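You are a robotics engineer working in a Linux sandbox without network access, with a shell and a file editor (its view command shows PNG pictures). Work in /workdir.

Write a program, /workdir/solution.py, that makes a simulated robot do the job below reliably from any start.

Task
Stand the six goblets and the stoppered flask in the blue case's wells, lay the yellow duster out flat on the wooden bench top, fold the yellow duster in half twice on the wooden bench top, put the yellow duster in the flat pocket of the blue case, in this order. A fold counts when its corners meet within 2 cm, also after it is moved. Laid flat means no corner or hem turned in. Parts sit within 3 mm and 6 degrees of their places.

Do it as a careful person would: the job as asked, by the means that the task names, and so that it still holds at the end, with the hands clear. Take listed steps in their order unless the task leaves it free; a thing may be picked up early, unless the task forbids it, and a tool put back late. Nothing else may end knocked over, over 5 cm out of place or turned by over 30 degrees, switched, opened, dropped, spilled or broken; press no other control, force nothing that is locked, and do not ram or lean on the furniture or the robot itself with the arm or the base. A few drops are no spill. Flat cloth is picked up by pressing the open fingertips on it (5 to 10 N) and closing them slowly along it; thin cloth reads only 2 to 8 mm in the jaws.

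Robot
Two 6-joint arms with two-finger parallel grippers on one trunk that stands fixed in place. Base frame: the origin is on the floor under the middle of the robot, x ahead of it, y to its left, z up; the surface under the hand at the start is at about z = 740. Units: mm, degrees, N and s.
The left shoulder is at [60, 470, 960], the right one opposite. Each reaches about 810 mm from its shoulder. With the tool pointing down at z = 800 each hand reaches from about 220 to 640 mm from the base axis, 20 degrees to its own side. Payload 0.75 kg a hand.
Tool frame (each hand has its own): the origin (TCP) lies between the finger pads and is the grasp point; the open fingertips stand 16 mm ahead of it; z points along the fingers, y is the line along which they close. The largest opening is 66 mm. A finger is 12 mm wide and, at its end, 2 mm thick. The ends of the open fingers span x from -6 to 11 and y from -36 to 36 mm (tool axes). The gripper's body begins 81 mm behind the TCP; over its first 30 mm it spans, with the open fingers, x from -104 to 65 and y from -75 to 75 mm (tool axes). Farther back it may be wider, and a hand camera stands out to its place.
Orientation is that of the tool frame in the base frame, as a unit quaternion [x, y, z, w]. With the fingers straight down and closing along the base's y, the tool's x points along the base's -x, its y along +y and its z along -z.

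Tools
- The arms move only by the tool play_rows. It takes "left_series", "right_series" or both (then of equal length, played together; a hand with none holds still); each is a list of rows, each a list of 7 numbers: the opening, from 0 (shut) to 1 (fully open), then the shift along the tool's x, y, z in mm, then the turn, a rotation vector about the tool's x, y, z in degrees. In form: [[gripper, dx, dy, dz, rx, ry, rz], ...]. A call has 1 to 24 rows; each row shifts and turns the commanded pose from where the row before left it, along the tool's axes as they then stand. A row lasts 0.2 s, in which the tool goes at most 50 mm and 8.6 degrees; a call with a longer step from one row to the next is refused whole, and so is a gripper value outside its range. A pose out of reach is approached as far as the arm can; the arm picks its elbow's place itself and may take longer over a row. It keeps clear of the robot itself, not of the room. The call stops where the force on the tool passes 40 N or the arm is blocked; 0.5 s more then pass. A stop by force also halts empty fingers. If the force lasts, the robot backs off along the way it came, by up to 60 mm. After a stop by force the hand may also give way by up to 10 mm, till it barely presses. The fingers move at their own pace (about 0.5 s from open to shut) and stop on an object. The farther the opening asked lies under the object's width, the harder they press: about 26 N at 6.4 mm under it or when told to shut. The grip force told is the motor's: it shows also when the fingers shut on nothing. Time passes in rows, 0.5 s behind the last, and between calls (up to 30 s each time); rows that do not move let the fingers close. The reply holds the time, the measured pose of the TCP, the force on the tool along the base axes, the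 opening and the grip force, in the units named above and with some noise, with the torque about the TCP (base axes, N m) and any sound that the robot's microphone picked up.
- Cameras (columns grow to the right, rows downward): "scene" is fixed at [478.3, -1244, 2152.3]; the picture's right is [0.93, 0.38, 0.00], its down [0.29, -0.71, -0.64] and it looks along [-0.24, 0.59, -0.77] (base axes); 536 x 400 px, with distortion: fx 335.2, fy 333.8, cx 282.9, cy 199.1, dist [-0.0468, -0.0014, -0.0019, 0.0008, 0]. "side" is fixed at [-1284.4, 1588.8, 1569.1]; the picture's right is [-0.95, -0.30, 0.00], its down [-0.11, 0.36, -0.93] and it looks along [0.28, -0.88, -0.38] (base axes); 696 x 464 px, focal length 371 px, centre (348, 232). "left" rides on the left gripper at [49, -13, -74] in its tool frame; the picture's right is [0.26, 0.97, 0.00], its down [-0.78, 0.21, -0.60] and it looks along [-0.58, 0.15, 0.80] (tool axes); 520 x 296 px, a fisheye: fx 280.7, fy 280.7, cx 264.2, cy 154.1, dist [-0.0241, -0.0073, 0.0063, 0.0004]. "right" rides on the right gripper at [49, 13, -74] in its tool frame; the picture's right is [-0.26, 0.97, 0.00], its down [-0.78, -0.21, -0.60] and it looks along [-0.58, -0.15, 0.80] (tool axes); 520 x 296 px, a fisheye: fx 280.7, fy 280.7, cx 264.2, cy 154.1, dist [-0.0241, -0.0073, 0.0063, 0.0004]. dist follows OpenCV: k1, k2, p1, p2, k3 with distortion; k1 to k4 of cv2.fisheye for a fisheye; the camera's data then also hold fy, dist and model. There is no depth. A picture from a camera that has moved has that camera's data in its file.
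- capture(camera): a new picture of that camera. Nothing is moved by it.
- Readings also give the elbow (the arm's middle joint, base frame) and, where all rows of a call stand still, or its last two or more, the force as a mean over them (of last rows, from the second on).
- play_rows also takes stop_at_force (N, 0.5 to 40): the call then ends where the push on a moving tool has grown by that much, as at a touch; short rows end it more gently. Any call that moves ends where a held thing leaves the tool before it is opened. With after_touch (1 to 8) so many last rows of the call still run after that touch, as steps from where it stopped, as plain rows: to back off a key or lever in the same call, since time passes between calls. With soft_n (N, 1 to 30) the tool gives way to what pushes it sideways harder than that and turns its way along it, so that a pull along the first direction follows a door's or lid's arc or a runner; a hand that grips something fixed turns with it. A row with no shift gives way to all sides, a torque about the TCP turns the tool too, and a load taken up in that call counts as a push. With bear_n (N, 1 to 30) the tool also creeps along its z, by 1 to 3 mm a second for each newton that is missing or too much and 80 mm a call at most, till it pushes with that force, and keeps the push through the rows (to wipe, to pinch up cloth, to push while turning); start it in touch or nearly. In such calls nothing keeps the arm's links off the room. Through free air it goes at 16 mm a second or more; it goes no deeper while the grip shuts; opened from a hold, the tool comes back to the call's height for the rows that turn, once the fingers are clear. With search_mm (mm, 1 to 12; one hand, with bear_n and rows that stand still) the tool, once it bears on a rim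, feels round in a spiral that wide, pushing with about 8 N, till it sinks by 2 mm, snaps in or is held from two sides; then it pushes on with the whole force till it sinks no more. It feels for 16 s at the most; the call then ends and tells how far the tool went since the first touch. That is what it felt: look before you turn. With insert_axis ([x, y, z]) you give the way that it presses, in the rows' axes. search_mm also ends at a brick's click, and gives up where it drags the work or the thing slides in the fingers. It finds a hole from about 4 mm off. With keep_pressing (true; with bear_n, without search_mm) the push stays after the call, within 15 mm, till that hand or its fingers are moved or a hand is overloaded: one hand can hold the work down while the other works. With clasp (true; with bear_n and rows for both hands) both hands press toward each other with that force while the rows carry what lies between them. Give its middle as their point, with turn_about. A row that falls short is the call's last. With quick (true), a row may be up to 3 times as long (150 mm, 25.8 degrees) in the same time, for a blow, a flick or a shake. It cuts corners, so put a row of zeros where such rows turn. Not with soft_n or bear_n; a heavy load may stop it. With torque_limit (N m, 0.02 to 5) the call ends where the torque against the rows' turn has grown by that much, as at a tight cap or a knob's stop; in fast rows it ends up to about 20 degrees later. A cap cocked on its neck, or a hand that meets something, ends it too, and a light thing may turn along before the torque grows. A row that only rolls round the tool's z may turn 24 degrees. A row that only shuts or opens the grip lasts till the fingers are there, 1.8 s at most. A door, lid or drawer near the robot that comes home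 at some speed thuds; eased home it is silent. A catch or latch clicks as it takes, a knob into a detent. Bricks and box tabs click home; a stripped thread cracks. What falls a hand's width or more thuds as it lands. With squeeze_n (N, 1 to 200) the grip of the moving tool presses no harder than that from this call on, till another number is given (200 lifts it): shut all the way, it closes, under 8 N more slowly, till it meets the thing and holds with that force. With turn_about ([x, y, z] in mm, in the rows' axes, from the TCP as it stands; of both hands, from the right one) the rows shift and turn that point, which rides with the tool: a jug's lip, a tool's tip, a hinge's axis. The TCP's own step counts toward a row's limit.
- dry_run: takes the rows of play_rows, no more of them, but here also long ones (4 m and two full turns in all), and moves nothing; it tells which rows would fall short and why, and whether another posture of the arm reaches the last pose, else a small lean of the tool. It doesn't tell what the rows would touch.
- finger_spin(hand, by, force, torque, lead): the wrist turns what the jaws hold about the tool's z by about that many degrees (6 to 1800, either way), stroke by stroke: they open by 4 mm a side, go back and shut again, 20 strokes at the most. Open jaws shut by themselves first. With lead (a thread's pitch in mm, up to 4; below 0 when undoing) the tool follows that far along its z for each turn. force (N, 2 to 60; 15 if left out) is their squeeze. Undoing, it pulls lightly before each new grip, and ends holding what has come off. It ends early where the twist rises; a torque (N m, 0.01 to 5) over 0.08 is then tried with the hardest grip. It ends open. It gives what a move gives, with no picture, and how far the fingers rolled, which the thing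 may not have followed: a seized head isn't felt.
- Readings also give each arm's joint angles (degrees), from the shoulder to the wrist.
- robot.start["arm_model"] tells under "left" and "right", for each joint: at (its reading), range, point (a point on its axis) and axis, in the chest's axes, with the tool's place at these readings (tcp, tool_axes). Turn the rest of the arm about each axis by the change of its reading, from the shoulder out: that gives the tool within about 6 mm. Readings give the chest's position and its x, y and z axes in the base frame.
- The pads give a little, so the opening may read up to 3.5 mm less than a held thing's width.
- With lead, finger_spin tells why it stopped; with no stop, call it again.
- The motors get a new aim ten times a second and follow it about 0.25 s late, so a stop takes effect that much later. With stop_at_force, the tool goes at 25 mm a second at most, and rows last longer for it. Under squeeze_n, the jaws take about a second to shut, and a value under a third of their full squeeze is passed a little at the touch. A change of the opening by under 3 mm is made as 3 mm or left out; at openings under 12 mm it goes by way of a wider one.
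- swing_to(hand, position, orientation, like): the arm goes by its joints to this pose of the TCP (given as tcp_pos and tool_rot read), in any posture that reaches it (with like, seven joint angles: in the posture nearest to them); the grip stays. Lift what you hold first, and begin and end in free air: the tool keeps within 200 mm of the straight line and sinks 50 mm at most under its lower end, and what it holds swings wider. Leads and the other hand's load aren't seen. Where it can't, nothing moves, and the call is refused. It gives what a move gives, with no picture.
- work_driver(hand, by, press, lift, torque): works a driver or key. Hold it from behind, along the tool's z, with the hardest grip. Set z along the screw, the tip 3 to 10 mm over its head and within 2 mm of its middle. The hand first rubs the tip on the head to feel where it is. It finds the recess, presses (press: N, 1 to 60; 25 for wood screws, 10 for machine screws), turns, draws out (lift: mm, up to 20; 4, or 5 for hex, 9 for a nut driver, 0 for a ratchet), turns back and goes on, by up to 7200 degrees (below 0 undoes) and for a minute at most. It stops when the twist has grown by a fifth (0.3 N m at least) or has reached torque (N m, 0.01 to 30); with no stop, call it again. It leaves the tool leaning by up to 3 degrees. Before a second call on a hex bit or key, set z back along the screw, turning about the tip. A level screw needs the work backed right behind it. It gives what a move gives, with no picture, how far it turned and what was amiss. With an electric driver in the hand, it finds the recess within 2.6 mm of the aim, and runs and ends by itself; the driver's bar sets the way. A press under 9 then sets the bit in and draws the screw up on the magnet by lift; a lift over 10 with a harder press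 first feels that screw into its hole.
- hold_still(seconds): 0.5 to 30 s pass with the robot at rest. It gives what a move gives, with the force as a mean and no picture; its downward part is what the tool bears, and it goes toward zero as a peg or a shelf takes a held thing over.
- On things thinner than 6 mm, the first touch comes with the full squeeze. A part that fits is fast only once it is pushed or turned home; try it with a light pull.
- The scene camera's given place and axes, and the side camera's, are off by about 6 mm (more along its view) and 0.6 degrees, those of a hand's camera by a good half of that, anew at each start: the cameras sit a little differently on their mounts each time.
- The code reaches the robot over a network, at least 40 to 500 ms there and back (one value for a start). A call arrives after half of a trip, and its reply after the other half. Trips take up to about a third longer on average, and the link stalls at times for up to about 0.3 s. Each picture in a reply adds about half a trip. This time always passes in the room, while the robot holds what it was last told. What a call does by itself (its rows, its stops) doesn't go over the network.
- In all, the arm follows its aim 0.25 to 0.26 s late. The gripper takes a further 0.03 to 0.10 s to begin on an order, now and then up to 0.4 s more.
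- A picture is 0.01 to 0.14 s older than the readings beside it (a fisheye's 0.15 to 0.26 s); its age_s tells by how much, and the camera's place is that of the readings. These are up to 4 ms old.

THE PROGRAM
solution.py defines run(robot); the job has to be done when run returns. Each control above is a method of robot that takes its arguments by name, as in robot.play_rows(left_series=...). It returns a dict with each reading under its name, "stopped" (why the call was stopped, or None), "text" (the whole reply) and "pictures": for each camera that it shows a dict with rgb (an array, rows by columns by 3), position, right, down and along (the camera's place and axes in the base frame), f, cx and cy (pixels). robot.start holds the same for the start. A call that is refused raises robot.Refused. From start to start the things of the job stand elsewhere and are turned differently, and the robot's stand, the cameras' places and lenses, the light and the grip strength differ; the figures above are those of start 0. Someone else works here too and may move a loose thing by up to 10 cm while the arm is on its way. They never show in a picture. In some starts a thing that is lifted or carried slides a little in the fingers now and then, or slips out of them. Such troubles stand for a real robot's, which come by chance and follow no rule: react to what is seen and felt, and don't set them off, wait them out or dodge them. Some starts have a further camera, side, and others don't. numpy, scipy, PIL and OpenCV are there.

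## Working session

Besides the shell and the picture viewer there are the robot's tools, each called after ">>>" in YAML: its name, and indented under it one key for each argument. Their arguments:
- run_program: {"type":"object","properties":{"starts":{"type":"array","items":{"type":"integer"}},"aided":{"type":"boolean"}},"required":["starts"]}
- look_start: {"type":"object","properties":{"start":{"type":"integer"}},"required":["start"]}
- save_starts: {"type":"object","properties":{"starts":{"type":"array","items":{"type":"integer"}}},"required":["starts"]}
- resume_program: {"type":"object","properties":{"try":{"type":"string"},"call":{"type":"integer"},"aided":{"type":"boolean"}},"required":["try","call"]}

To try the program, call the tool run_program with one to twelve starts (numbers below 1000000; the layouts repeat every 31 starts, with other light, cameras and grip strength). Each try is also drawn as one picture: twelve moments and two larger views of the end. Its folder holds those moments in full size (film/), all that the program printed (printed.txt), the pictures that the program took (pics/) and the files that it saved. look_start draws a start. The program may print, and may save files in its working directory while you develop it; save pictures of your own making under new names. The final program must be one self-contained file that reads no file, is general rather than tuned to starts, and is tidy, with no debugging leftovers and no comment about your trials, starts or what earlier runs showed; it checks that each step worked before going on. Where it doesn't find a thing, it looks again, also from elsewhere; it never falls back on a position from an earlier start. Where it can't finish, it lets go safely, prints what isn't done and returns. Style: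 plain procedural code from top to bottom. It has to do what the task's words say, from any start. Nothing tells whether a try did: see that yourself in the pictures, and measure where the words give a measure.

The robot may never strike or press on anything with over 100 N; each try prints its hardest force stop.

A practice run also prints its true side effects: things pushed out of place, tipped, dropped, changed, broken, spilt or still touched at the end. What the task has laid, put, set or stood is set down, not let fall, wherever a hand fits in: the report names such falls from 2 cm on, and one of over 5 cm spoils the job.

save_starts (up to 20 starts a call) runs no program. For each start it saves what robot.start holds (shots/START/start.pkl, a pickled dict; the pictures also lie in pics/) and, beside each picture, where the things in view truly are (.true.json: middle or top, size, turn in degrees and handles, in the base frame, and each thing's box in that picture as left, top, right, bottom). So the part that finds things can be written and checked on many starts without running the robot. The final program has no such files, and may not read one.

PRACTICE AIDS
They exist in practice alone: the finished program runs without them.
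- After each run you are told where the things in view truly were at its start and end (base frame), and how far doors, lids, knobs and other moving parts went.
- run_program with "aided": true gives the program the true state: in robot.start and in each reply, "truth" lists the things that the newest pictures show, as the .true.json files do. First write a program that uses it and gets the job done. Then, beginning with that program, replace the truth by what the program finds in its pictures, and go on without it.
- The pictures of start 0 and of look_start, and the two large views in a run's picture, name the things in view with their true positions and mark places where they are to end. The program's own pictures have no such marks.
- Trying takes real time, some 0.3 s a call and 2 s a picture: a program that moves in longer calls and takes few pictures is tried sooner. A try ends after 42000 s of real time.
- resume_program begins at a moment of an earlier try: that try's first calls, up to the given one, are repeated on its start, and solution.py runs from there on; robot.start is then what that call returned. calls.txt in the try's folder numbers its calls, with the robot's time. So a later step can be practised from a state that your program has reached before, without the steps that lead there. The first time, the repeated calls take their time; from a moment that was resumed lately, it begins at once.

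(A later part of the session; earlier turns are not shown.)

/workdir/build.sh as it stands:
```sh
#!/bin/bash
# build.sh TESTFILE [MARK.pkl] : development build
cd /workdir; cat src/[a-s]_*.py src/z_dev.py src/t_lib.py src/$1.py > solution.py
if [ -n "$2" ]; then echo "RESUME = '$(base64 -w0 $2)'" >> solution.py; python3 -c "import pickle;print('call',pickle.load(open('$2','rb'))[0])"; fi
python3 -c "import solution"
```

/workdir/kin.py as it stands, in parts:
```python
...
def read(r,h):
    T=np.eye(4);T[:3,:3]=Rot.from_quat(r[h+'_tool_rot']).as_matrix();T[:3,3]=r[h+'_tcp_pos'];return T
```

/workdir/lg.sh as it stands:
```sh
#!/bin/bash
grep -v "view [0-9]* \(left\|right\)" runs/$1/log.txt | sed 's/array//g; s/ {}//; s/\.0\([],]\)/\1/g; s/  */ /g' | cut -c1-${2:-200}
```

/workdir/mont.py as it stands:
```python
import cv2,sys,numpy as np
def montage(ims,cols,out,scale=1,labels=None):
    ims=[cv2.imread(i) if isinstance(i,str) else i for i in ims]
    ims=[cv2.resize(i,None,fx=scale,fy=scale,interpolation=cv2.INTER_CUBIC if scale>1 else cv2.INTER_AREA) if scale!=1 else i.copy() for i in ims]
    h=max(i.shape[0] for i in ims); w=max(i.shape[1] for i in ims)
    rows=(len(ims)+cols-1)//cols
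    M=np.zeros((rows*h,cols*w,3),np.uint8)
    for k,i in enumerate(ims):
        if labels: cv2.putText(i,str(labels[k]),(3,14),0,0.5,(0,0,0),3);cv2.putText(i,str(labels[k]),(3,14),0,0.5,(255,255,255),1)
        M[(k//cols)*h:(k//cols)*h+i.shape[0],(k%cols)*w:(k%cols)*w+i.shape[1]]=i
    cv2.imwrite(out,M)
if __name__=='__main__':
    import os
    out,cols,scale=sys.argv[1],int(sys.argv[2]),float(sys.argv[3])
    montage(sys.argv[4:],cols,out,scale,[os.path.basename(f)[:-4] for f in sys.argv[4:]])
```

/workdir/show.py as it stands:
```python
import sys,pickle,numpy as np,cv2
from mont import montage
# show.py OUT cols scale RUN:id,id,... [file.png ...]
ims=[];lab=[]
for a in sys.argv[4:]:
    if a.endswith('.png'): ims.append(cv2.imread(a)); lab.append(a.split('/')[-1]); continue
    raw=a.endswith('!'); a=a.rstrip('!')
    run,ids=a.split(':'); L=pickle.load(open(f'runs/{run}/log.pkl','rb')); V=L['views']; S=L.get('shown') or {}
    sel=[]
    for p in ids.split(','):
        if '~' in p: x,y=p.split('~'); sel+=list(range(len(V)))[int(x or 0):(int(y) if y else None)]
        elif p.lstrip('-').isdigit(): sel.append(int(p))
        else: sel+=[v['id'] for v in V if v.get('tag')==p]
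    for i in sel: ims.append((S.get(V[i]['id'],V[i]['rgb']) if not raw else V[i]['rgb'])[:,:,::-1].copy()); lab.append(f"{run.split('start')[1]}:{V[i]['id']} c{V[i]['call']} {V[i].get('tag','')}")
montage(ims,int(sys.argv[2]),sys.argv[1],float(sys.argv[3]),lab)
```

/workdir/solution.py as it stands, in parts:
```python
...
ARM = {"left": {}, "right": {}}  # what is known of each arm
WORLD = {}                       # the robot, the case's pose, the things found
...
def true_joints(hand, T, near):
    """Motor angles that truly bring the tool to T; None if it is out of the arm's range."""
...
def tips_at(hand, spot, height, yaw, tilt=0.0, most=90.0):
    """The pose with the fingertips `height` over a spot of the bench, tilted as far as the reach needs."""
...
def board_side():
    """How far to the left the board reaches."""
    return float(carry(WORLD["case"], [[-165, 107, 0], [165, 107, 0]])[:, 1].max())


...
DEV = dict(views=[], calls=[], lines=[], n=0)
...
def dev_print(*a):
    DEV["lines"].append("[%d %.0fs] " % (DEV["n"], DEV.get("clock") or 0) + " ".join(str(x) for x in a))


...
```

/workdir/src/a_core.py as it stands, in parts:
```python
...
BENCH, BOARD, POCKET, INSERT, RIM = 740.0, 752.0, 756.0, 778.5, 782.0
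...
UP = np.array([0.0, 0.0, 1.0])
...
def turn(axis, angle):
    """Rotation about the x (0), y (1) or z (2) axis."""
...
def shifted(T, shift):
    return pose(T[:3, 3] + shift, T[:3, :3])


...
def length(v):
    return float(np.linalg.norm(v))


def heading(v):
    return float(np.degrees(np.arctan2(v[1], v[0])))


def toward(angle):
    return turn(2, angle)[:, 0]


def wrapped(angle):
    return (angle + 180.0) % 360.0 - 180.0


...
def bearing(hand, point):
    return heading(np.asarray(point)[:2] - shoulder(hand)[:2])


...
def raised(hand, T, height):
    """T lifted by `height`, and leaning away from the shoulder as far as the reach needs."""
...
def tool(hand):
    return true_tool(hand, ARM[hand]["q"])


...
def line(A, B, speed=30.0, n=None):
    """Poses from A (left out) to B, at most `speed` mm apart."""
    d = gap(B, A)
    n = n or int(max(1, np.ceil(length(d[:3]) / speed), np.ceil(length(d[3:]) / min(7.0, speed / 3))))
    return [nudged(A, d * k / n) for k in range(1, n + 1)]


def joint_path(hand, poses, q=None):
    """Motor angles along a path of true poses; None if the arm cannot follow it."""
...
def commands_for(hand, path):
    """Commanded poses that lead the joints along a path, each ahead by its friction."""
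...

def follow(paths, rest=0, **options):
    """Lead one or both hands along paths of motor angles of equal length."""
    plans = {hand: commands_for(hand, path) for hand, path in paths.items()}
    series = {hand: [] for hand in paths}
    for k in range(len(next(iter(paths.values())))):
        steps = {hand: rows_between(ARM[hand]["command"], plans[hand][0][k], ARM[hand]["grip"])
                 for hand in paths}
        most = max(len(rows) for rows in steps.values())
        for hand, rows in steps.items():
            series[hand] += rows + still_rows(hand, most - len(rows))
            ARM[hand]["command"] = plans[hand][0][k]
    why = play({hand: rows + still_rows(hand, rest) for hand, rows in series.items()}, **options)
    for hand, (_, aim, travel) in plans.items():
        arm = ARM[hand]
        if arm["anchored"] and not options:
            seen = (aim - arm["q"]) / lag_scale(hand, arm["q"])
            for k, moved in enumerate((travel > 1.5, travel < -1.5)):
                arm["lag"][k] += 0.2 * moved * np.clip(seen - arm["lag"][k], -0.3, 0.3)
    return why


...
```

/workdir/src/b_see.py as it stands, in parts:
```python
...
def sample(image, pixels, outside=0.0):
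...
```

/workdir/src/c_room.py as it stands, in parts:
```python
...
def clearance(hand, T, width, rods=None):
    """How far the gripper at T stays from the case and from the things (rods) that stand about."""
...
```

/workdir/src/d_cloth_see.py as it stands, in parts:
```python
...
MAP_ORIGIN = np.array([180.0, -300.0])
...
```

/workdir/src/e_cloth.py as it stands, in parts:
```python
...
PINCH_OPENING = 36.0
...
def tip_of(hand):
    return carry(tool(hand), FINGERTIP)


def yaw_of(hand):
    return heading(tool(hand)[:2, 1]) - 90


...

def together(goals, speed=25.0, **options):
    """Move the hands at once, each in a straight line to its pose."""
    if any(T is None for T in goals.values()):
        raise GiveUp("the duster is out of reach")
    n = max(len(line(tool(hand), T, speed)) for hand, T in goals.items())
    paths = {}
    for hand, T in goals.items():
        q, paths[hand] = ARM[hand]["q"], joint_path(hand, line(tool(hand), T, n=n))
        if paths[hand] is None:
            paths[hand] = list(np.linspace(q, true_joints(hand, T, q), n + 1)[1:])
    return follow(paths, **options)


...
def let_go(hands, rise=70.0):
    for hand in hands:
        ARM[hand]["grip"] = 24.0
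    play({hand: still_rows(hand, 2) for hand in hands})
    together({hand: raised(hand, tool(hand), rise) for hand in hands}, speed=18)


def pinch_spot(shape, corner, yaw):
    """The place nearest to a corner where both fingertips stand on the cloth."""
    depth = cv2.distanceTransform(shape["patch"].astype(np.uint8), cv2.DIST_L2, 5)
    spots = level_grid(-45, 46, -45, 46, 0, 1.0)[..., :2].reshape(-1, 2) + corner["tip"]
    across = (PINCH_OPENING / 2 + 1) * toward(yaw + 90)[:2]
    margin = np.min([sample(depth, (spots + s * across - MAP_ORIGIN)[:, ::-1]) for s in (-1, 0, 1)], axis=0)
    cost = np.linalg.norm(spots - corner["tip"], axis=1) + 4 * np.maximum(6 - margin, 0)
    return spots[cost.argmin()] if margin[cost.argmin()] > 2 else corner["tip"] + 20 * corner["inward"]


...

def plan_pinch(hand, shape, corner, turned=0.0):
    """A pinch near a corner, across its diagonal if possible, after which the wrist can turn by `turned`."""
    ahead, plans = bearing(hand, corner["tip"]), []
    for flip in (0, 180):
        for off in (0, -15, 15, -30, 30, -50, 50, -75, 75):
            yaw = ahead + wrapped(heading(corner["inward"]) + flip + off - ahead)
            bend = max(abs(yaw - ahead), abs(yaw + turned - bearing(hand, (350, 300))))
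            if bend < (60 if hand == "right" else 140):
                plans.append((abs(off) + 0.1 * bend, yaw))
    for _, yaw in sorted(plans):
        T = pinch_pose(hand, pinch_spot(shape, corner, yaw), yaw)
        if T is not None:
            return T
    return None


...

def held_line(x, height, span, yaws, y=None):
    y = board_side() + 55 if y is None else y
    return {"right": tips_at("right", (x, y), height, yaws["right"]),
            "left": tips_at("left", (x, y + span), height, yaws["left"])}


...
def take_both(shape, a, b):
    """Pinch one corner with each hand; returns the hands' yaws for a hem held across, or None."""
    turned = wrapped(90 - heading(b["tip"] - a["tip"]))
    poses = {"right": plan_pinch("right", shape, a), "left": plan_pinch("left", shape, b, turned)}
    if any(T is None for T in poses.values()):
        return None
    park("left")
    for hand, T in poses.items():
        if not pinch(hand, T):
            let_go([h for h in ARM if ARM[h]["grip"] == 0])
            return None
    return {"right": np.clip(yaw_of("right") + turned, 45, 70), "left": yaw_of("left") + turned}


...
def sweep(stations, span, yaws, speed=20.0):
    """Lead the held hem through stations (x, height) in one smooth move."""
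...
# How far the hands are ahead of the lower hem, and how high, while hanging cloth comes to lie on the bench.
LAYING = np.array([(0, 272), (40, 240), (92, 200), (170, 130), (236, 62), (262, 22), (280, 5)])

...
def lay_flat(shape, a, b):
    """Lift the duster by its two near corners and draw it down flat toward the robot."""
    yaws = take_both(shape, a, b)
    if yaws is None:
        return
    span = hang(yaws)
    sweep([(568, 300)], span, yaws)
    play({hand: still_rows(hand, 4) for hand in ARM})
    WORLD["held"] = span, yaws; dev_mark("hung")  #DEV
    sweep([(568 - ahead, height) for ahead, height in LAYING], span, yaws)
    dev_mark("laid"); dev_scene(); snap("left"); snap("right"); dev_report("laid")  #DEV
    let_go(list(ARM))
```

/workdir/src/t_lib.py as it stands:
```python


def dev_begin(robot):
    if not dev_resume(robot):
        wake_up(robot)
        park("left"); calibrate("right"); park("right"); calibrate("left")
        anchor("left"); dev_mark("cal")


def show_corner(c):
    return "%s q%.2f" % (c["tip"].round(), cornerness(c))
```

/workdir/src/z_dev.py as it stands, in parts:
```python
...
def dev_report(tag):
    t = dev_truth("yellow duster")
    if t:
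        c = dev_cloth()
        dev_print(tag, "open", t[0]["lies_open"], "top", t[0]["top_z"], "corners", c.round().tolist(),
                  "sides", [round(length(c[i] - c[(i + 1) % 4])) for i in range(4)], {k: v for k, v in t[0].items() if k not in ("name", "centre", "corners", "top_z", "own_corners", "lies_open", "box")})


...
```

```bash
cd /workdir && cat > v/reach1.py <<'EOF'
import sys; sys.path.insert(0,'/workdir')
import solution as S, pickle, numpy as np
n,arm,world=pickle.load(open('runs/011_start5/mark_r4.pkl','rb'))
for h in S.ARM: S.ARM[h].update(arm[h])
S.WORLD.update(world)
print(S.board_side(), S.WORLD['case'][:3,3], S.WORLD['true_case'])
for y in (120,130,140,150):
  for h in (300,272,240,200,130,62,22,5):
    out=[]
    for yaw in (45,50,55,60):
        xs=[x for x in range(240,640,4) if S.tips_at('right',(x,y),h,yaw) is not None]
        T=S.tips_at('right',(xs[-1],y),h,yaw)
        out.append((xs[-1], round(np.degrees(np.arccos(-T[2,2])))))
    print(y,h,out)
EOF
time python3 v/reach1.py
```

```text
93.49821776652786 [442.6 -14.5   0. ] [445. -17.   0.]
120 300 [(568, 76), (568, 76), (572, 78), (584, 86)]
120 272 [(572, 74), (572, 74), (576, 76), (588, 86)]
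120 240 [(576, 72), (572, 70), (580, 74), (592, 84)]
120 200 [(580, 70), (572, 68), (576, 70), (588, 78)]
120 130 [(564, 64), (560, 62), (564, 64), (564, 68)]
120 62 [(520, 56), (516, 54), (516, 54), (516, 54)]
120 22 [(484, 54), (484, 50), (484, 50), (480, 50)]
120 5 [(464, 50), (464, 48), (464, 48), (464, 48)]
130 300 [(556, 76), (560, 76), (564, 78), (576, 88)]
130 272 [(560, 74), (560, 74), (560, 74), (580, 86)]
130 240 [(564, 72), (560, 70), (564, 72), (580, 82)]
130 200 [(568, 70), (564, 68), (560, 68), (580, 80)]
130 130 [(552, 64), (548, 62), (548, 62), (552, 66)]
130 62 [(508, 58), (504, 54), (504, 54), (504, 54)]
130 22 [(472, 56), (468, 50), (468, 50), (468, 50)]
130 5 [(452, 54), (448, 48), (448, 48), (448, 48)]
140 300 [(548, 78), (544, 76), (544, 76), (560, 84)]
140 272 [(552, 76), (548, 74), (548, 74), (564, 82)]
140 240 [(556, 74), (548, 70), (552, 72), (572, 84)]
140 200 [(552, 70), (548, 68), (556, 70), (568, 78)]
140 130 [(536, 64), (536, 62), (536, 62), (540, 66)]
140 62 [(496, 60), (492, 56), (492, 54), (492, 56)]
140 22 [(456, 58), (456, 52), (452, 50), (452, 50)]
140 5 [(432, 54), (432, 50), (432, 48), (432, 48)]
150 300 [(540, 80), (532, 76), (532, 76), (540, 80)]
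150 272 [(540, 76), (536, 74), (536, 74), (544, 78)]
150 240 [(544, 74), (540, 72), (540, 72), (548, 76)]
150 200 [(544, 72), (536, 68), (536, 68), (544, 72)]
150 130 [(524, 64), (524, 62), (524, 62), (524, 64)]
150 62 [(480, 62), (476, 56), (476, 54), (480, 56)]
150 22 [(436, 56), (436, 52), (436, 50), (436, 50)]
150 5 [(412, 54), (420, 52), (416, 48), (416, 48)]
real	0m24.046s
user	0m24.058s
sys	0m0.052s
```

```bash
cd /workdir && python3 - <<'EOF'
import re
s=open('src/e_cloth.py').read()
s=s.replace('''def held_line(x, height, span, yaws, y=None):
    y = board_side() + 55 if y is None else y
''','''def held_line(x, height, span, yaws):
    y = board_side() + np.interp(x, (300, 550), (55, 42))
''')
s=s.replace('''np.clip(yaw_of("right") + turned, 45, 70)''','''np.clip(yaw_of("right") + turned, 45, 56)''')
s=s.replace('''    sweep([(568, 300)], span, yaws)
''','''    start = next(x for x in range(580, 400, -4) if all(held_line(x, h, span, yaws)["right"] is not None for h in (300, 272)))
    dev_print("start", start)  #DEV
    sweep([(start, 300)], span, yaws)
''')
s=s.replace('''    sweep([(568 - ahead, height) for ahead, height in LAYING], span, yaws)''','''    sweep([(start - ahead, height) for ahead, height in LAYING], span, yaws)''')
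open('src/e_cloth.py','w').write(s)
EOF
./build.sh t_cloth1 runs/011_start5/mark_r4.pkl
cat > v/reach2.py <<'EOF'
import sys; sys.path.insert(0,'/workdir')
import solution as S, pickle, numpy as np
n,arm,world=pickle.load(open('runs/011_start5/mark_r4.pkl','rb'))
for h in S.ARM: S.ARM[h].update(arm[h])
S.WORLD.update(world)
for yr in (45,56):
  yaws=dict(right=yr,left=-52); span=236
  start = next(x for x in range(580, 400, -4) if all(S.held_line(x, h, span, yaws)["right"] is not None for h in (300, 272)))
  print(start)
  for a,h in S.LAYING:
    g=S.held_line(start-a,h,span,yaws)
    print(a,h,[(round(np.degrees(np.arccos(-T[2,2]))), round(S.clearance(k,T,0)), S.true_joints(k,T,np.array([0,0,0,0,90,0])).round()) for k,T in g.items()])
EOF
python3 v/reach2.py
```

```text
call 110
556
0 272 [(76, 234, array([ 53.,  53.,  41., -40.,  12.,  44.])), (0, 361, array([ 11.,  35.,  43.,   3., 102., -40.]))]
40 240 [(62, 228, array([ 56.,  52.,  40., -22.,  27.,  28.])), (0, 329, array([ 11.,  24.,  68.,   3.,  88., -39.]))]
92 200 [(50, 163, array([ 60.,  52.,  41., -19.,  39.,  28.])), (0, 289, array([ 12.,  15.,  90.,   3.,  75., -38.]))]
170 130 [(36, 102, array([ 66.,  55.,  42., -17.,  50.,  31.])), (0, 219, array([ 14.,   7., 116.,   3.,  57., -36.]))]
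236 62 [(28, 55, array([ 71.,  59.,  44., -16.,  52.,  36.])), (0, 151, array([ 17.,   7., 134.,   3.,  40., -33.]))]
262 22 [(26, 29, array([ 73.,  62.,  45., -16.,  50.,  40.])), (0, 111, array([ 19.,  12., 140.,   3.,  29., -32.]))]
280 5 [(26, 30, array([ 75.,  63.,  48., -18.,  48.,  43.])), (0, 94, array([ 20.,  14., 144.,   3.,  23., -31.]))]
548
0 272 [(72, 241, array([ 49.,  52.,  40.,  20.,  16., -18.])), (0, 361, array([ 11.,  33.,  48.,   3., 100., -40.]))]
40 240 [(60, 232, array([53., 51., 42.,  5., 27., -2.])), (0, 329, array([ 11.,  22.,  71.,   3.,  87., -39.]))]
92 200 [(48, 163, array([57., 51., 42., -3., 39.,  6.])), (0, 289, array([ 12.,  14.,  92.,   3.,  75., -38.]))]
170 130 [(34, 102, array([64., 54., 43., -7., 49., 15.])), (0, 219, array([ 15.,   6., 118.,   3.,  57., -36.]))]
236 62 [(24, 56, array([70., 60., 40., -7., 56., 20.])), (0, 151, array([ 18.,   6., 136.,   3.,  39., -33.]))]
262 22 [(24, 30, array([72., 61., 47., -9., 49., 24.])), (0, 111, array([ 19.,  11., 142.,   3.,  28., -31.]))]
280 5 [(22, 29, array([73., 63., 46., -9., 50., 26.])), (0, 94, array([ 21.,  13., 146.,   3.,  22., -30.]))]
```

>>> resume_program:
  try: "011_start5"
  call: 110
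  aided: true

```text
start 5: the program ran to its end; ended at 277 s after 40 calls; force stops 0; side effects: none; picture: runs/016_start5/film.png
truly, at the start (base frame, mm): small goblet middle [320.0, -175.0, 782.0], turned -90.0 degrees; small goblet middle [544.0, -304.0, 782.0], turned 91.0 degrees; small goblet middle [402.0, -183.0, 782.0], turned 148.0 degrees; small goblet middle [356.0, -273.0, 782.0], turned -117.0 degrees; small goblet middle [473.0, -201.0, 782.0], turned 78.0 degrees; small goblet middle [460.0, -260.0, 782.0], turned -90.0 degrees; engraved flask middle [555.0, -175.0, 805.0], turned -90.0 degrees; flask stopper middle [523.0, -251.0, 771.0], turned -90.0 degrees; yellow duster middle [470.0, 350.0, 756.0], its own corners [[368.0, 333.0, 741.0], [398.0, 370.0, 766.0], [571.0, 409.0, 741.0], [481.0, 261.0, 741.0]], 28% lying open; wooden bench top top [630.0, 110.0, 740.0], turned 90.0 degrees; flat pocket of the blue case top [385.0, -17.0, 756.0], turned 90.0 degrees; goblet set board middle [445.0, -110.0, 753.0], turned -90.0 degrees; blue presentation case middle [445.0, -17.0, 767.0], turned -90.0 degrees
truly, at the end (base frame, mm): small goblet middle [320.0, -175.0, 782.0], turned -90.0 degrees; small goblet middle [544.0, -304.0, 782.0], turned 91.0 degrees; small goblet middle [402.0, -183.0, 782.0], turned 148.0 degrees; small goblet middle [356.0, -273.0, 782.0], turned -117.0 degrees; small goblet middle [473.0, -201.0, 782.0], turned 78.0 degrees; small goblet middle [460.0, -260.0, 782.0], turned -90.0 degrees; engraved flask middle [555.0, -175.0, 805.0], turned -90.0 degrees; flask stopper middle [523.0, -251.0, 771.0], turned -90.0 degrees; yellow duster middle [376.0, 251.0, 742.0], its own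 corners [[491.0, 95.0, 746.0], [245.0, 139.0, 741.0], [261.0, 404.0, 746.0], [501.0, 368.0, 740.0]], 93% lying open; wooden bench top top [630.0, 110.0, 740.0], turned 90.0 degrees; flat pocket of the blue case top [385.0, -17.0, 756.0], turned 90.0 degrees; goblet set board middle [445.0, -110.0, 753.0], turned -90.0 degrees
```

```bash
cd /workdir && ./lg.sh 016_start5; python3 show.py v/a.png 3 1.0 '016_start5:map' '016_start5:2,3,4,5,6!'
```

```text
[114 201s] map view 1 n 2 area 30996.0 open 0.4
[119 213s] pinch right [298. 134. 744.] yaw 86 tilt 22 down [ 2.2 3.1 -1.6 0.5 -0.4 0.3] [-3.1 -8. 8.8]
[120 220s] shut [ 4.3 5.5 -1.4 1.4 -0.6 0.1] width 2.0
[126 230s] pinch left [323. 367. 744.] yaw -52 tilt 0 down [ 1.7 -1. -1.8 -0.2 -0.2 -0.1] [ 0.8 -0.8 10.7]
[127 238s] shut [ 2.6 -1.8 -1.8 -0.3 -0.7 -0. ] width 2.0
[132 248s] stretch [ 1.7 7.3 -0.5] span 242 [(2, ([ 6.2, -3.5, 3. ])), (2, ([ 1.9, 4.6, -4.3]))]
[134 250s] start 548
[136 255s] MARK hung call 136
[138 261s] MARK laid call 138
[141 261s] laid open 0.85 top 763.0 corners [[488, 98, 745], [265, 142, 747], [257, 396, 749], [495, 371, 740]] sides [228, 254, 240, 273]
[150 277s] map view 6 n 3 area 71918.0 open 0.93
[150 277s] flat open 0.93 top 760.0 corners [[488, 98, 746], [242, 140, 741], [256, 405, 746], [496, 371, 740]] sides [250, 266, 243, 273]
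[150 277s] MARK flat call 150
[150 277s] real time 162
```

View /workdir/v/a.png

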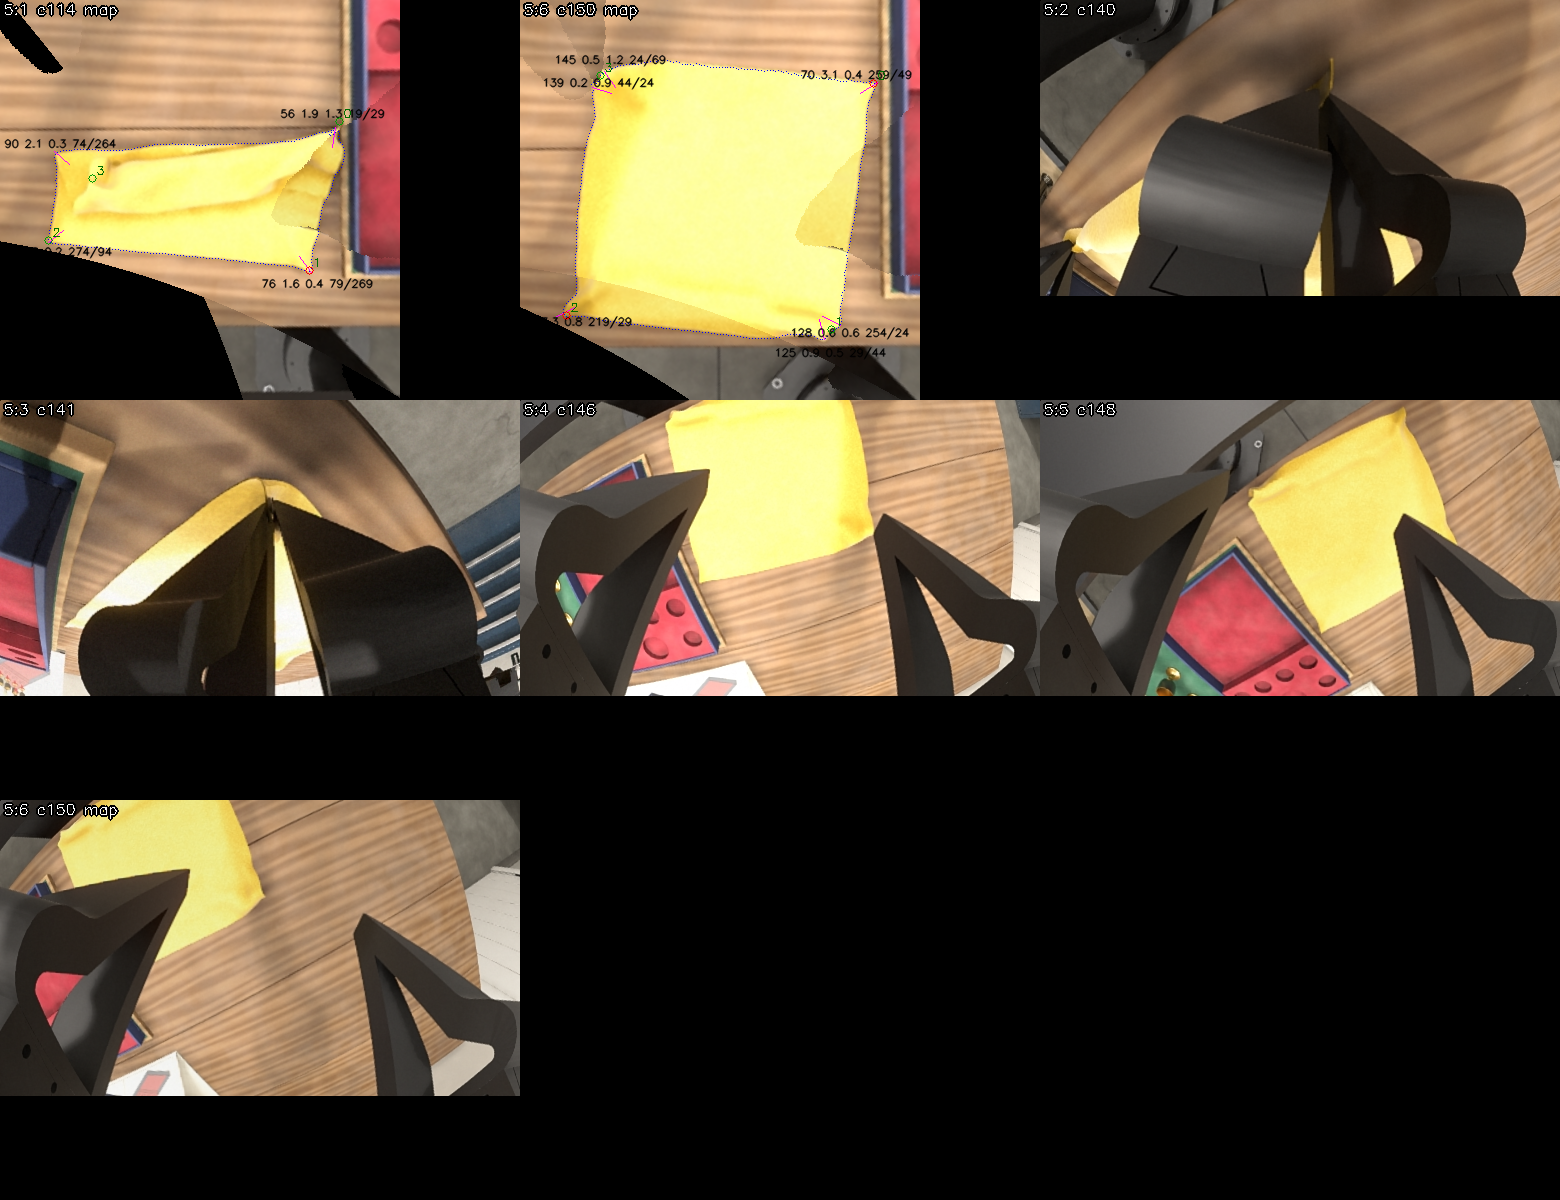

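```bash
cd /workdir && cat > v/sides.py <<'EOF'
import pickle,glob,numpy as np
best=np.zeros(6); 
for f in sorted(glob.glob('runs/*/log.pkl')):
    try: L=pickle.load(open(f,'rb'))
    except Exception as e: continue
    if not isinstance(L,dict) or 'calls' not in L: continue
    m=np.zeros(6)
    for c in L['calls']:
        if len(c)<5 or not c[4]: continue
        for t in c[4]:
            if t['name']=='yellow duster':
                p=np.array(t['own_corners'])
                d=[np.linalg.norm(p[i]-p[(i+1)%4]) for i in range(4)]+[np.linalg.norm(p[0]-p[2]),np.linalg.norm(p[1]-p[3])]
                m=np.maximum(m,d)
    print(f,m.round())
EOF
python3 v/sides.py; python3 - <<'EOF'
import pickle,numpy as np,cv2
L=pickle.load(open('/workdir/runs/016_start5/log.pkl','rb'))
V=L['views']
ims=[]
for i in (4,5):
    im=V[i]['rgb'][:,:,::-1].astype(np.float32)
    b=im[...,0]
    g=np.clip((b-40)*2.0,0,255).astype(np.uint8)
    ims.append(cv2.resize(g[:240,120:400],None,fx=2.8,fy=2.8,interpolation=cv2.INTER_CUBIC))
cv2.imwrite('/workdir/v/a.png',np.hstack(ims))
EOF
```

```text
runs/008_start1/log.pkl [ 76. 183. 177.  99. 212. 146.]
runs/008_start4/log.pkl [ 82. 162. 134. 119. 195. 152.]
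runs/009_start17/log.pkl [ 80. 174. 137. 109. 180. 165.]
runs/009_start5/log.pkl [132. 253. 201. 233. 272. 252.]
runs/010_start5/log.pkl [214. 255. 231. 227. 325. 365.]
runs/011_start17/log.pkl [263. 226. 141. 262. 318. 308.]
runs/011_start5/log.pkl [239. 269. 177. 270. 365. 282.]
runs/012_start5/log.pkl [ 54. 179. 173. 134. 217. 139.]
runs/013_start5/log.pkl [152. 263.  76. 253. 314. 236.]
runs/014_start5/log.pkl [235. 264. 259. 278. 375. 341.]
runs/015_start5/log.pkl [236. 263. 230. 272. 370. 336.]
runs/016_start5/log.pkl [250. 266. 243. 273. 385. 343.]
```

View /workdir/v/a.png

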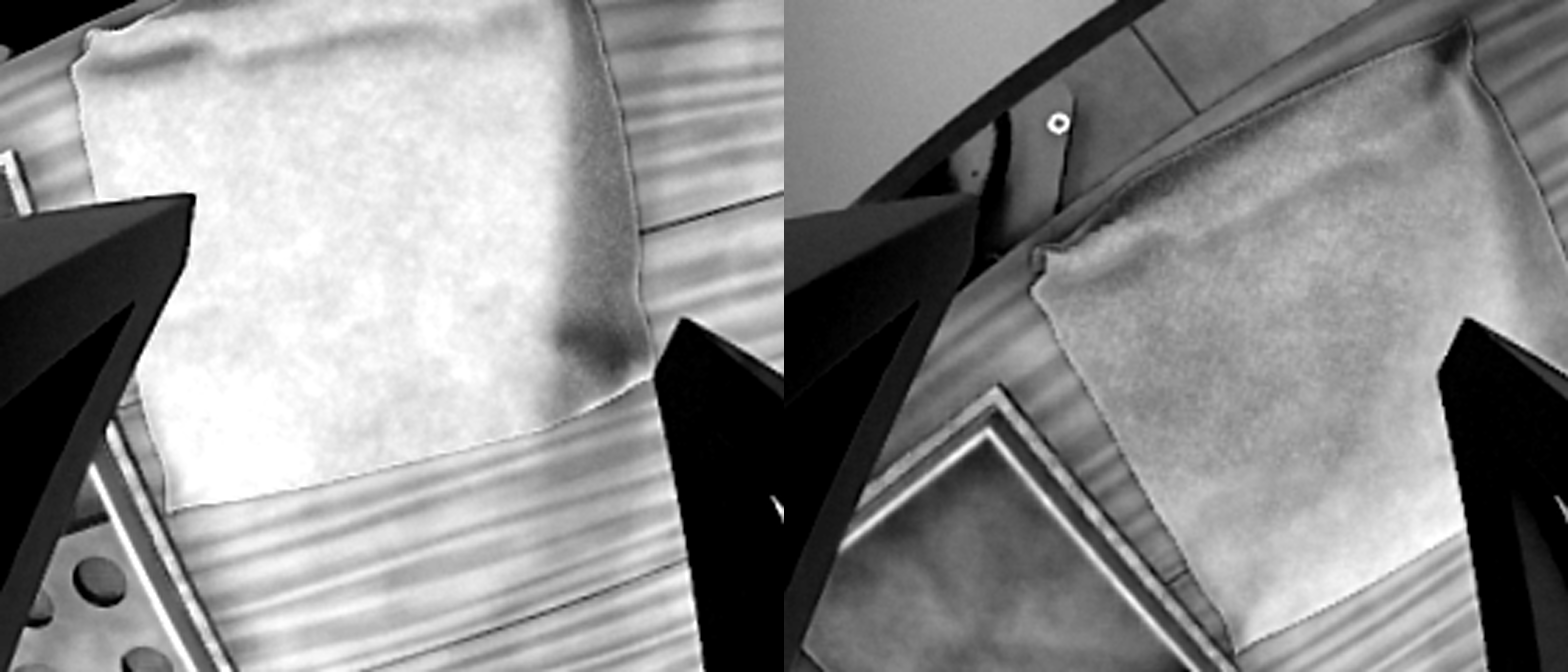

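View /workdir/runs/016_start5/film.png

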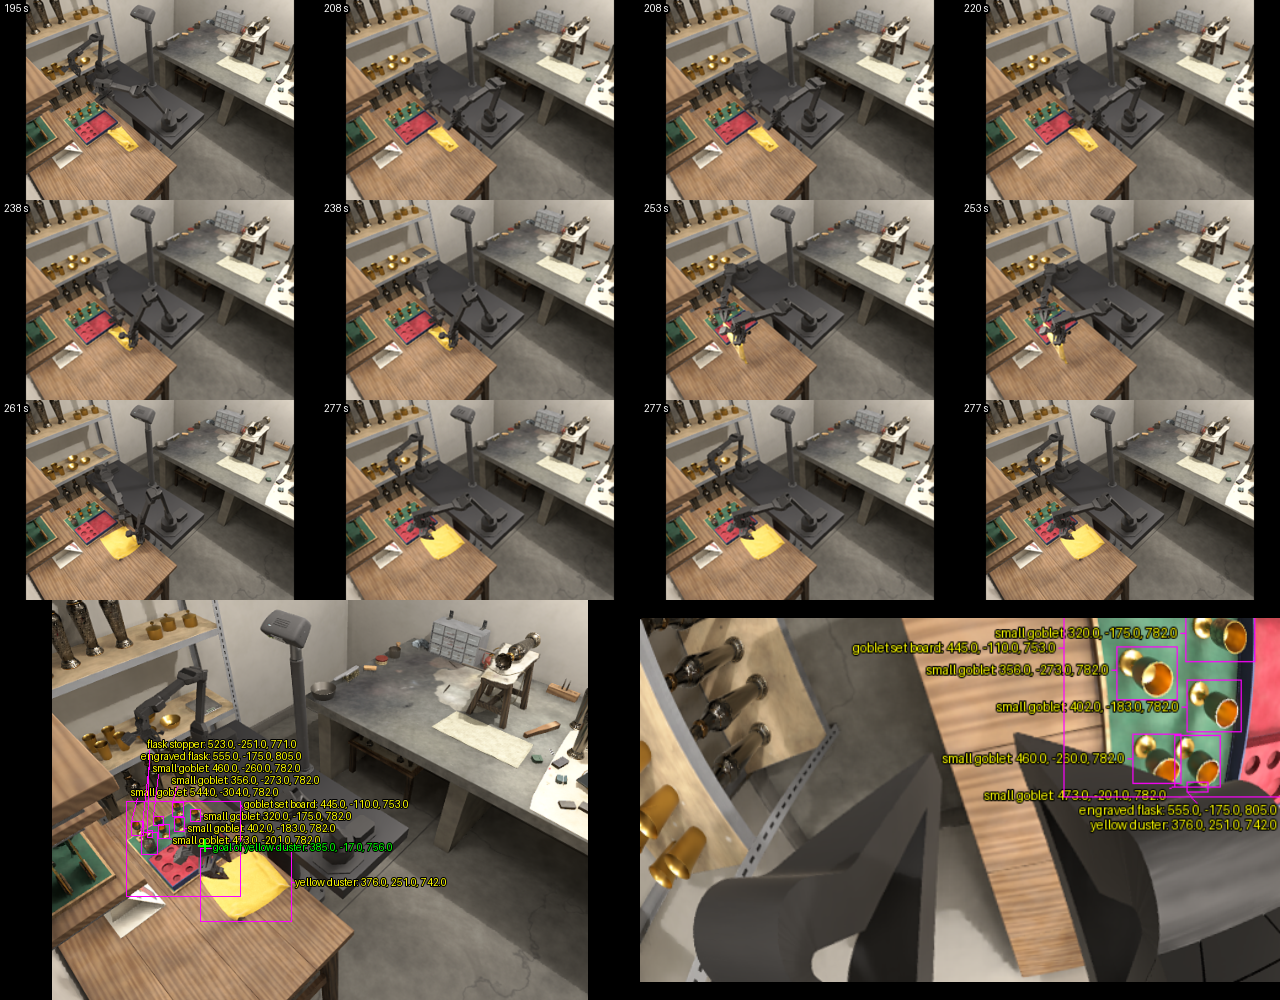

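```bash
cd /workdir && python3 - <<'EOF'
s=open('src/a_core.py').read()
s=s.replace('''def follow(paths, rest=0, **options):
    """Lead one or both hands along paths of motor angles of equal length."""
    plans = {hand: commands_for(hand, path) for hand, path in paths.items()}
    series = {hand: [] for hand in paths}
    for k in range(len(next(iter(paths.values())))):
''','''def follow(paths, rest=0, grips=None, **options):
    """Lead one or both hands along paths of motor angles of equal length."""
    plans = {hand: commands_for(hand, path) for hand, path in paths.items()}
    series = {hand: [] for hand in paths}
    for k in range(len(next(iter(paths.values())))):
        for hand in paths if grips is not None else ():
            ARM[hand]["grip"] = float(grips[k])
''')
open('src/a_core.py','w').write(s)
s=open('src/e_cloth.py').read()
s=s.replace('''def together(goals, speed=25.0, **options):''','''def together(goals, speed=25.0, n=None, **options):''')
s=s.replace('''    n = max(len(line(tool(hand), T, speed)) for hand, T in goals.items())
    paths = {}''','''    n = n or max(len(line(tool(hand), T, speed)) for hand, T in goals.items())
    paths = {}''')
s=s.replace('''    across = (PINCH_OPENING / 2 + 1) * toward(yaw + 90)[:2]
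    margin = np.min([sample(depth, (spots + s * across - MAP_ORIGIN)[:, ::-1]) for s in (-1, 0, 1)], axis=0)
''','''    pads = [turn(2, yaw)[:2, :2] @ (x, y * (PINCH_OPENING / 2 + 1)) for x in (-4, 4) for y in (-1, 0, 1)]
    margin = np.min([sample(depth, (spots + pad - MAP_ORIGIN)[:, ::-1]) for pad in pads], axis=0)
''')
s=s.replace('''def plan_pinch(hand, shape, corner, turned=0.0):
    """A pinch near a corner, across its diagonal if possible, after which the wrist can turn by `turned`."""
    ahead, plans = bearing(hand, corner["tip"]), []
''','''def plan_pinch(hand, shape, corner, pleat=None, turned=0.0):
    """A pinch near a corner, with its pleat along `pleat` if possible; after it the wrist can turn by `turned`."""
    ahead, plans = bearing(hand, corner["tip"]), []
    pleat = heading(corner["inward"]) if pleat is None else pleat
''')
s=s.replace('''wrapped(heading(corner["inward"]) + flip + off - ahead)''','''wrapped(pleat + flip + off - ahead)''')
s=s.replace('''    poses = {"right": plan_pinch("right", shape, a), "left": plan_pinch("left", shape, b, turned)}''','''    poses = {"right": plan_pinch("right", shape, a, 90 - turned), "left": plan_pinch("left", shape, b, 90 - turned, turned)}''')
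s=s.replace('''np.clip(yaw_of("right") + turned, 45, 56)''','''np.clip(yaw_of("right") + turned, 45, 95)''')
s=s.replace('''    return {"right": tips_at("right", (x, y), height, yaws["right"]),''','''    ahead, slack = bearing("right", (x, y)), np.interp(x, (330, 500), (28, 3))
    return {"right": tips_at("right", (x, y), height, np.clip(yaws["right"], ahead - slack, ahead + slack)),''')
s=s.replace('''LAYING = np.array([(0, 272), (40, 240), (92, 200), (170, 130), (236, 62), (262, 22), (280, 5)])''','''LAYING = np.array([(0, 258), (37, 226), (86, 188), (158, 122), (218, 58), (242, 21), (258, 5)])''')
s=s.replace("for h in (300, 272)))","for h in (300, 258)))")
s=s.replace('''def pinch_spot(''','''def smooth_out(shifts):
    """Let go by pressing the pleats on the bench and opening the fingers, each hand moving by its shift."""
    together({hand: shifted(tool(hand), (BENCH - 2 - tip_of(hand)[2]) * UP) for hand in shifts}, n=2, rest=1)
    dev_print("pressed", [(tip_of(h).round(1), ARM[h]["force"]) for h in shifts])  #DEV
    down = {hand: shifted(tool(hand), [*shift, 0]) for hand, shift in shifts.items()}
    together(down, n=10, grips=np.linspace(8, PINCH_OPENING + 4, 10), rest=2)
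    dev_print("spread", [(tip_of(h).round(1), ARM[h]["force"], ARM[h]["width"]) for h in shifts])  #DEV
    together({hand: raised(hand, tool(hand), 70) for hand in shifts}, speed=18)


def pinch_spot(''')
s=s.replace('''dev_report("laid")  #DEV
    let_go(list(ARM))''','''dev_report("laid")  #DEV
    smooth_out({"left": (-22, 5), "right": (-22, -5)})''')
open('src/e_cloth.py','w').write(s)
EOF
./build.sh t_cloth1 runs/011_start5/mark_r4.pkl; sed -i 's/for yr in (45,56)/for yr in (45,90)/; s/left=-52/left=-90/; s/(300, 272)/(300, 258)/' v/reach2.py; python3 v/reach2.py
```

```text
call 110
552
0 258 [(72, 227, array([ 52.,  54.,  41., -17.,  14.,  21.])), (0, 347, array([ 11.,  33.,  51.,   3.,  97., -78.]))]
37 226 [(60, 176, array([54., 52., 41., -9., 27., 13.])), (0, 315, array([ 11.,  24.,  72.,   3.,  85., -77.]))]
86 188 [(50, 152, array([ 59.,  52.,  43., -15.,  36.,  22.])), (0, 277, array([ 12.,  16.,  92.,   3.,  73., -76.]))]
158 122 [(36, 95, array([ 65.,  57.,  40., -16.,  49.,  30.])), (0, 211, array([ 14.,   9., 115.,   3.,  56., -74.]))]
218 58 [(28, 51, array([ 70.,  61.,  41., -15.,  53.,  35.])), (0, 147, array([ 17.,   9., 132.,   3.,  40., -72.]))]
242 21 [(28, 26, array([ 72.,  62.,  46., -18.,  47.,  39.])), (0, 110, array([ 18.,  13., 138.,   3.,  30., -71.]))]
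258 5 [(28, 17, array([ 73.,  63.,  48., -19.,  45.,  42.])), (0, 94, array([ 19.,  15., 141.,   3.,  25., -70.]))]
552
0 258 [(72, 227, array([ 50.,  53.,  41.,  14.,  14., -12.])), (0, 347, array([ 11.,  33.,  51.,   3.,  97., -78.]))]
37 226 [(60, 177, array([52., 52., 41.,  6., 26., -4.])), (0, 315, array([ 11.,  24.,  72.,   3.,  85., -77.]))]
86 188 [(48, 152, array([ 54.,  54.,  39.,  11.,  40., -12.])), (0, 277, array([ 12.,  16.,  92.,   3.,  73., -76.]))]
158 122 [(36, 95, array([ 58.,  57.,  39.,  16.,  51., -25.])), (0, 211, array([ 14.,   9., 115.,   3.,  56., -74.]))]
218 58 [(28, 53, array([ 62.,  62.,  40.,  15.,  54., -30.])), (0, 147, array([ 17.,   9., 132.,   3.,  40., -72.]))]
242 21 [(28, 29, array([ 64.,  62.,  47.,  15.,  47., -30.])), (0, 110, array([ 18.,  13., 138.,   3.,  30., -71.]))]
258 5 [(26, 16, array([ 66.,  63.,  47.,  13.,  47., -27.])), (0, 94, array([ 19.,  15., 141.,   3.,  25., -70.]))]
```

```bash
cd /workdir && python3 - <<'EOF'
s=open('src/e_cloth.py').read()
a=s.index('def smooth_out'); b=s.index('def pinch_spot(')
s=s[:a]+'''def smooth_out(shifts, level=BENCH):
    """Let go by pressing the pleats down and opening the fingers, each hand moving by its shift."""
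    down = {hand: shifted(tool(hand), (level - 2 - tip_of(hand)[2]) * UP) for hand in shifts}
    together(down, n=2, rest=1)
    dev_print("pressed", [(tip_of(h).round(1), ARM[h]["force"]) for h in shifts])  #DEV
    follow({hand: joint_path(hand, line(T, shifted(T, [*shifts[hand], 0]), n=10)) for hand, T in down.items()},
           grips=np.linspace(8, PINCH_OPENING + 4, 10), rest=2)
    dev_print("spread", [(tip_of(h).round(1), ARM[h]["force"], ARM[h]["width"]) for h in shifts])  #DEV
    together({hand: raised(hand, tool(hand), 70) for hand in shifts}, speed=18)


'''+s[b:]
open('src/e_cloth.py','w').write(s)
EOF
./build.sh t_cloth1 runs/011_start5/mark_r4.pkl
```

```text
call 110
```

>>> resume_program:
  try: "011_start5"
  call: 110
  aided: true

```text
start 5: the program ran to its end; ended at 275 s after 41 calls; force stops 0; side effects: none; picture: runs/017_start5/film.png
truly, at the start (base frame, mm): small goblet middle [320.0, -175.0, 782.0], turned -90.0 degrees; small goblet middle [544.0, -304.0, 782.0], turned 91.0 degrees; small goblet middle [402.0, -183.0, 782.0], turned 148.0 degrees; small goblet middle [356.0, -273.0, 782.0], turned -117.0 degrees; small goblet middle [473.0, -201.0, 782.0], turned 78.0 degrees; small goblet middle [460.0, -260.0, 782.0], turned -90.0 degrees; engraved flask middle [555.0, -175.0, 805.0], turned -90.0 degrees; flask stopper middle [523.0, -251.0, 771.0], turned -90.0 degrees; yellow duster middle [470.0, 350.0, 756.0], its own corners [[368.0, 333.0, 741.0], [398.0, 370.0, 766.0], [571.0, 409.0, 741.0], [481.0, 261.0, 741.0]], 28% lying open; wooden bench top top [630.0, 110.0, 740.0], turned 90.0 degrees; flat pocket of the blue case top [385.0, -17.0, 756.0], turned 90.0 degrees; goblet set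 board middle [445.0, -110.0, 753.0], turned -90.0 degrees; blue presentation case middle [445.0, -17.0, 767.0], turned -90.0 degrees
truly, at the end (base frame, mm): small goblet middle [320.0, -175.0, 782.0], turned -90.0 degrees; small goblet middle [544.0, -304.0, 782.0], turned 91.0 degrees; small goblet middle [402.0, -183.0, 782.0], turned 148.0 degrees; small goblet middle [356.0, -273.0, 782.0], turned -117.0 degrees; small goblet middle [473.0, -201.0, 782.0], turned 78.0 degrees; small goblet middle [460.0, -260.0, 782.0], turned -90.0 degrees; engraved flask middle [555.0, -175.0, 805.0], turned -90.0 degrees; flask stopper middle [523.0, -251.0, 771.0], turned -90.0 degrees; yellow duster middle [405.0, 257.0, 743.0], its own corners [[525.0, 104.0, 746.0], [278.0, 145.0, 741.0], [291.0, 407.0, 741.0], [505.0, 361.0, 741.0]], 90% lying open; wooden bench top top [630.0, 110.0, 740.0], turned 90.0 degrees; flat pocket of the blue case top [385.0, -17.0, 756.0], turned 90.0 degrees; blue presentation case middle [445.0, -17.0, 767.0], turned -90.0 degrees; goblet set board middle [445.0, -110.0, 753.0], turned -90.0 degrees
```

```bash
cd /workdir && ./lg.sh 017_start5; python3 show.py v/a.png 3 1.0 '017_start5:map' '017_start5:2,3,4,5!'
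```

```text
[114 201s] map view 1 n 2 area 30996.0 open 0.4
[119 214s] pinch right [298. 134. 744.] yaw 83 tilt 22 down [ 2.2 3.3 -1.7 0.8 -0.5 -0.2] [-3.7 -9.2 9.2]
[120 218s] shut [ 2.5 5.5 -1.2 1.2 -0.3 -0. ] width 2.0
[126 229s] pinch left [323. 367. 744.] yaw -96 tilt 0 down [ 1.5 -1.5 -2. -0.2 -0.3 0.2] [-0.9 0. 9.9]
[127 233s] shut [ 3.3 -1.4 -1.7 -0.2 -0.5 0. ] width 1.7
[132 243s] stretch [ 2.8 13.6 -0.2] span 249 [(1.7, ([ 4.3, -2.5, 1.1])), (1.8, ([ 1.5, 4.1, -3.8]))]
[134 245s] start 552
[136 250s] MARK hung call 136
[138 256s] MARK laid call 138
[141 256s] laid open 0.88 top 757.0 corners [[524, 107, 746], [295, 150, 757], [297, 408, 743], [500, 364, 741]] sides [233, 258, 208, 258]
[142 258s] pressed [(([295.5, 390.1, 742.1]), ([-4.3, 2.1, 31.2])), (([295.2, 150.1, 743.1]), ([-2.9, -7.2, 6.3]))]
[143 261s] spread [(([281.4, 392. , 742. ]), ([ 8.8, -2.4, 1.2]), 39.5), (([275.3, 144. , 743.3]), ([ 8.9, 19.5, -4.7]), 40.3)]
[151 275s] map view 6 n 3 area 69875.0 open 0.9
[151 275s] flat open 0.9 top 756.0 corners [[522, 107, 746], [275, 146, 741], [286, 409, 741], [500, 364, 741]] sides [250, 262, 219, 258]
[151 275s] MARK flat call 151
[151 275s] real time 185
```

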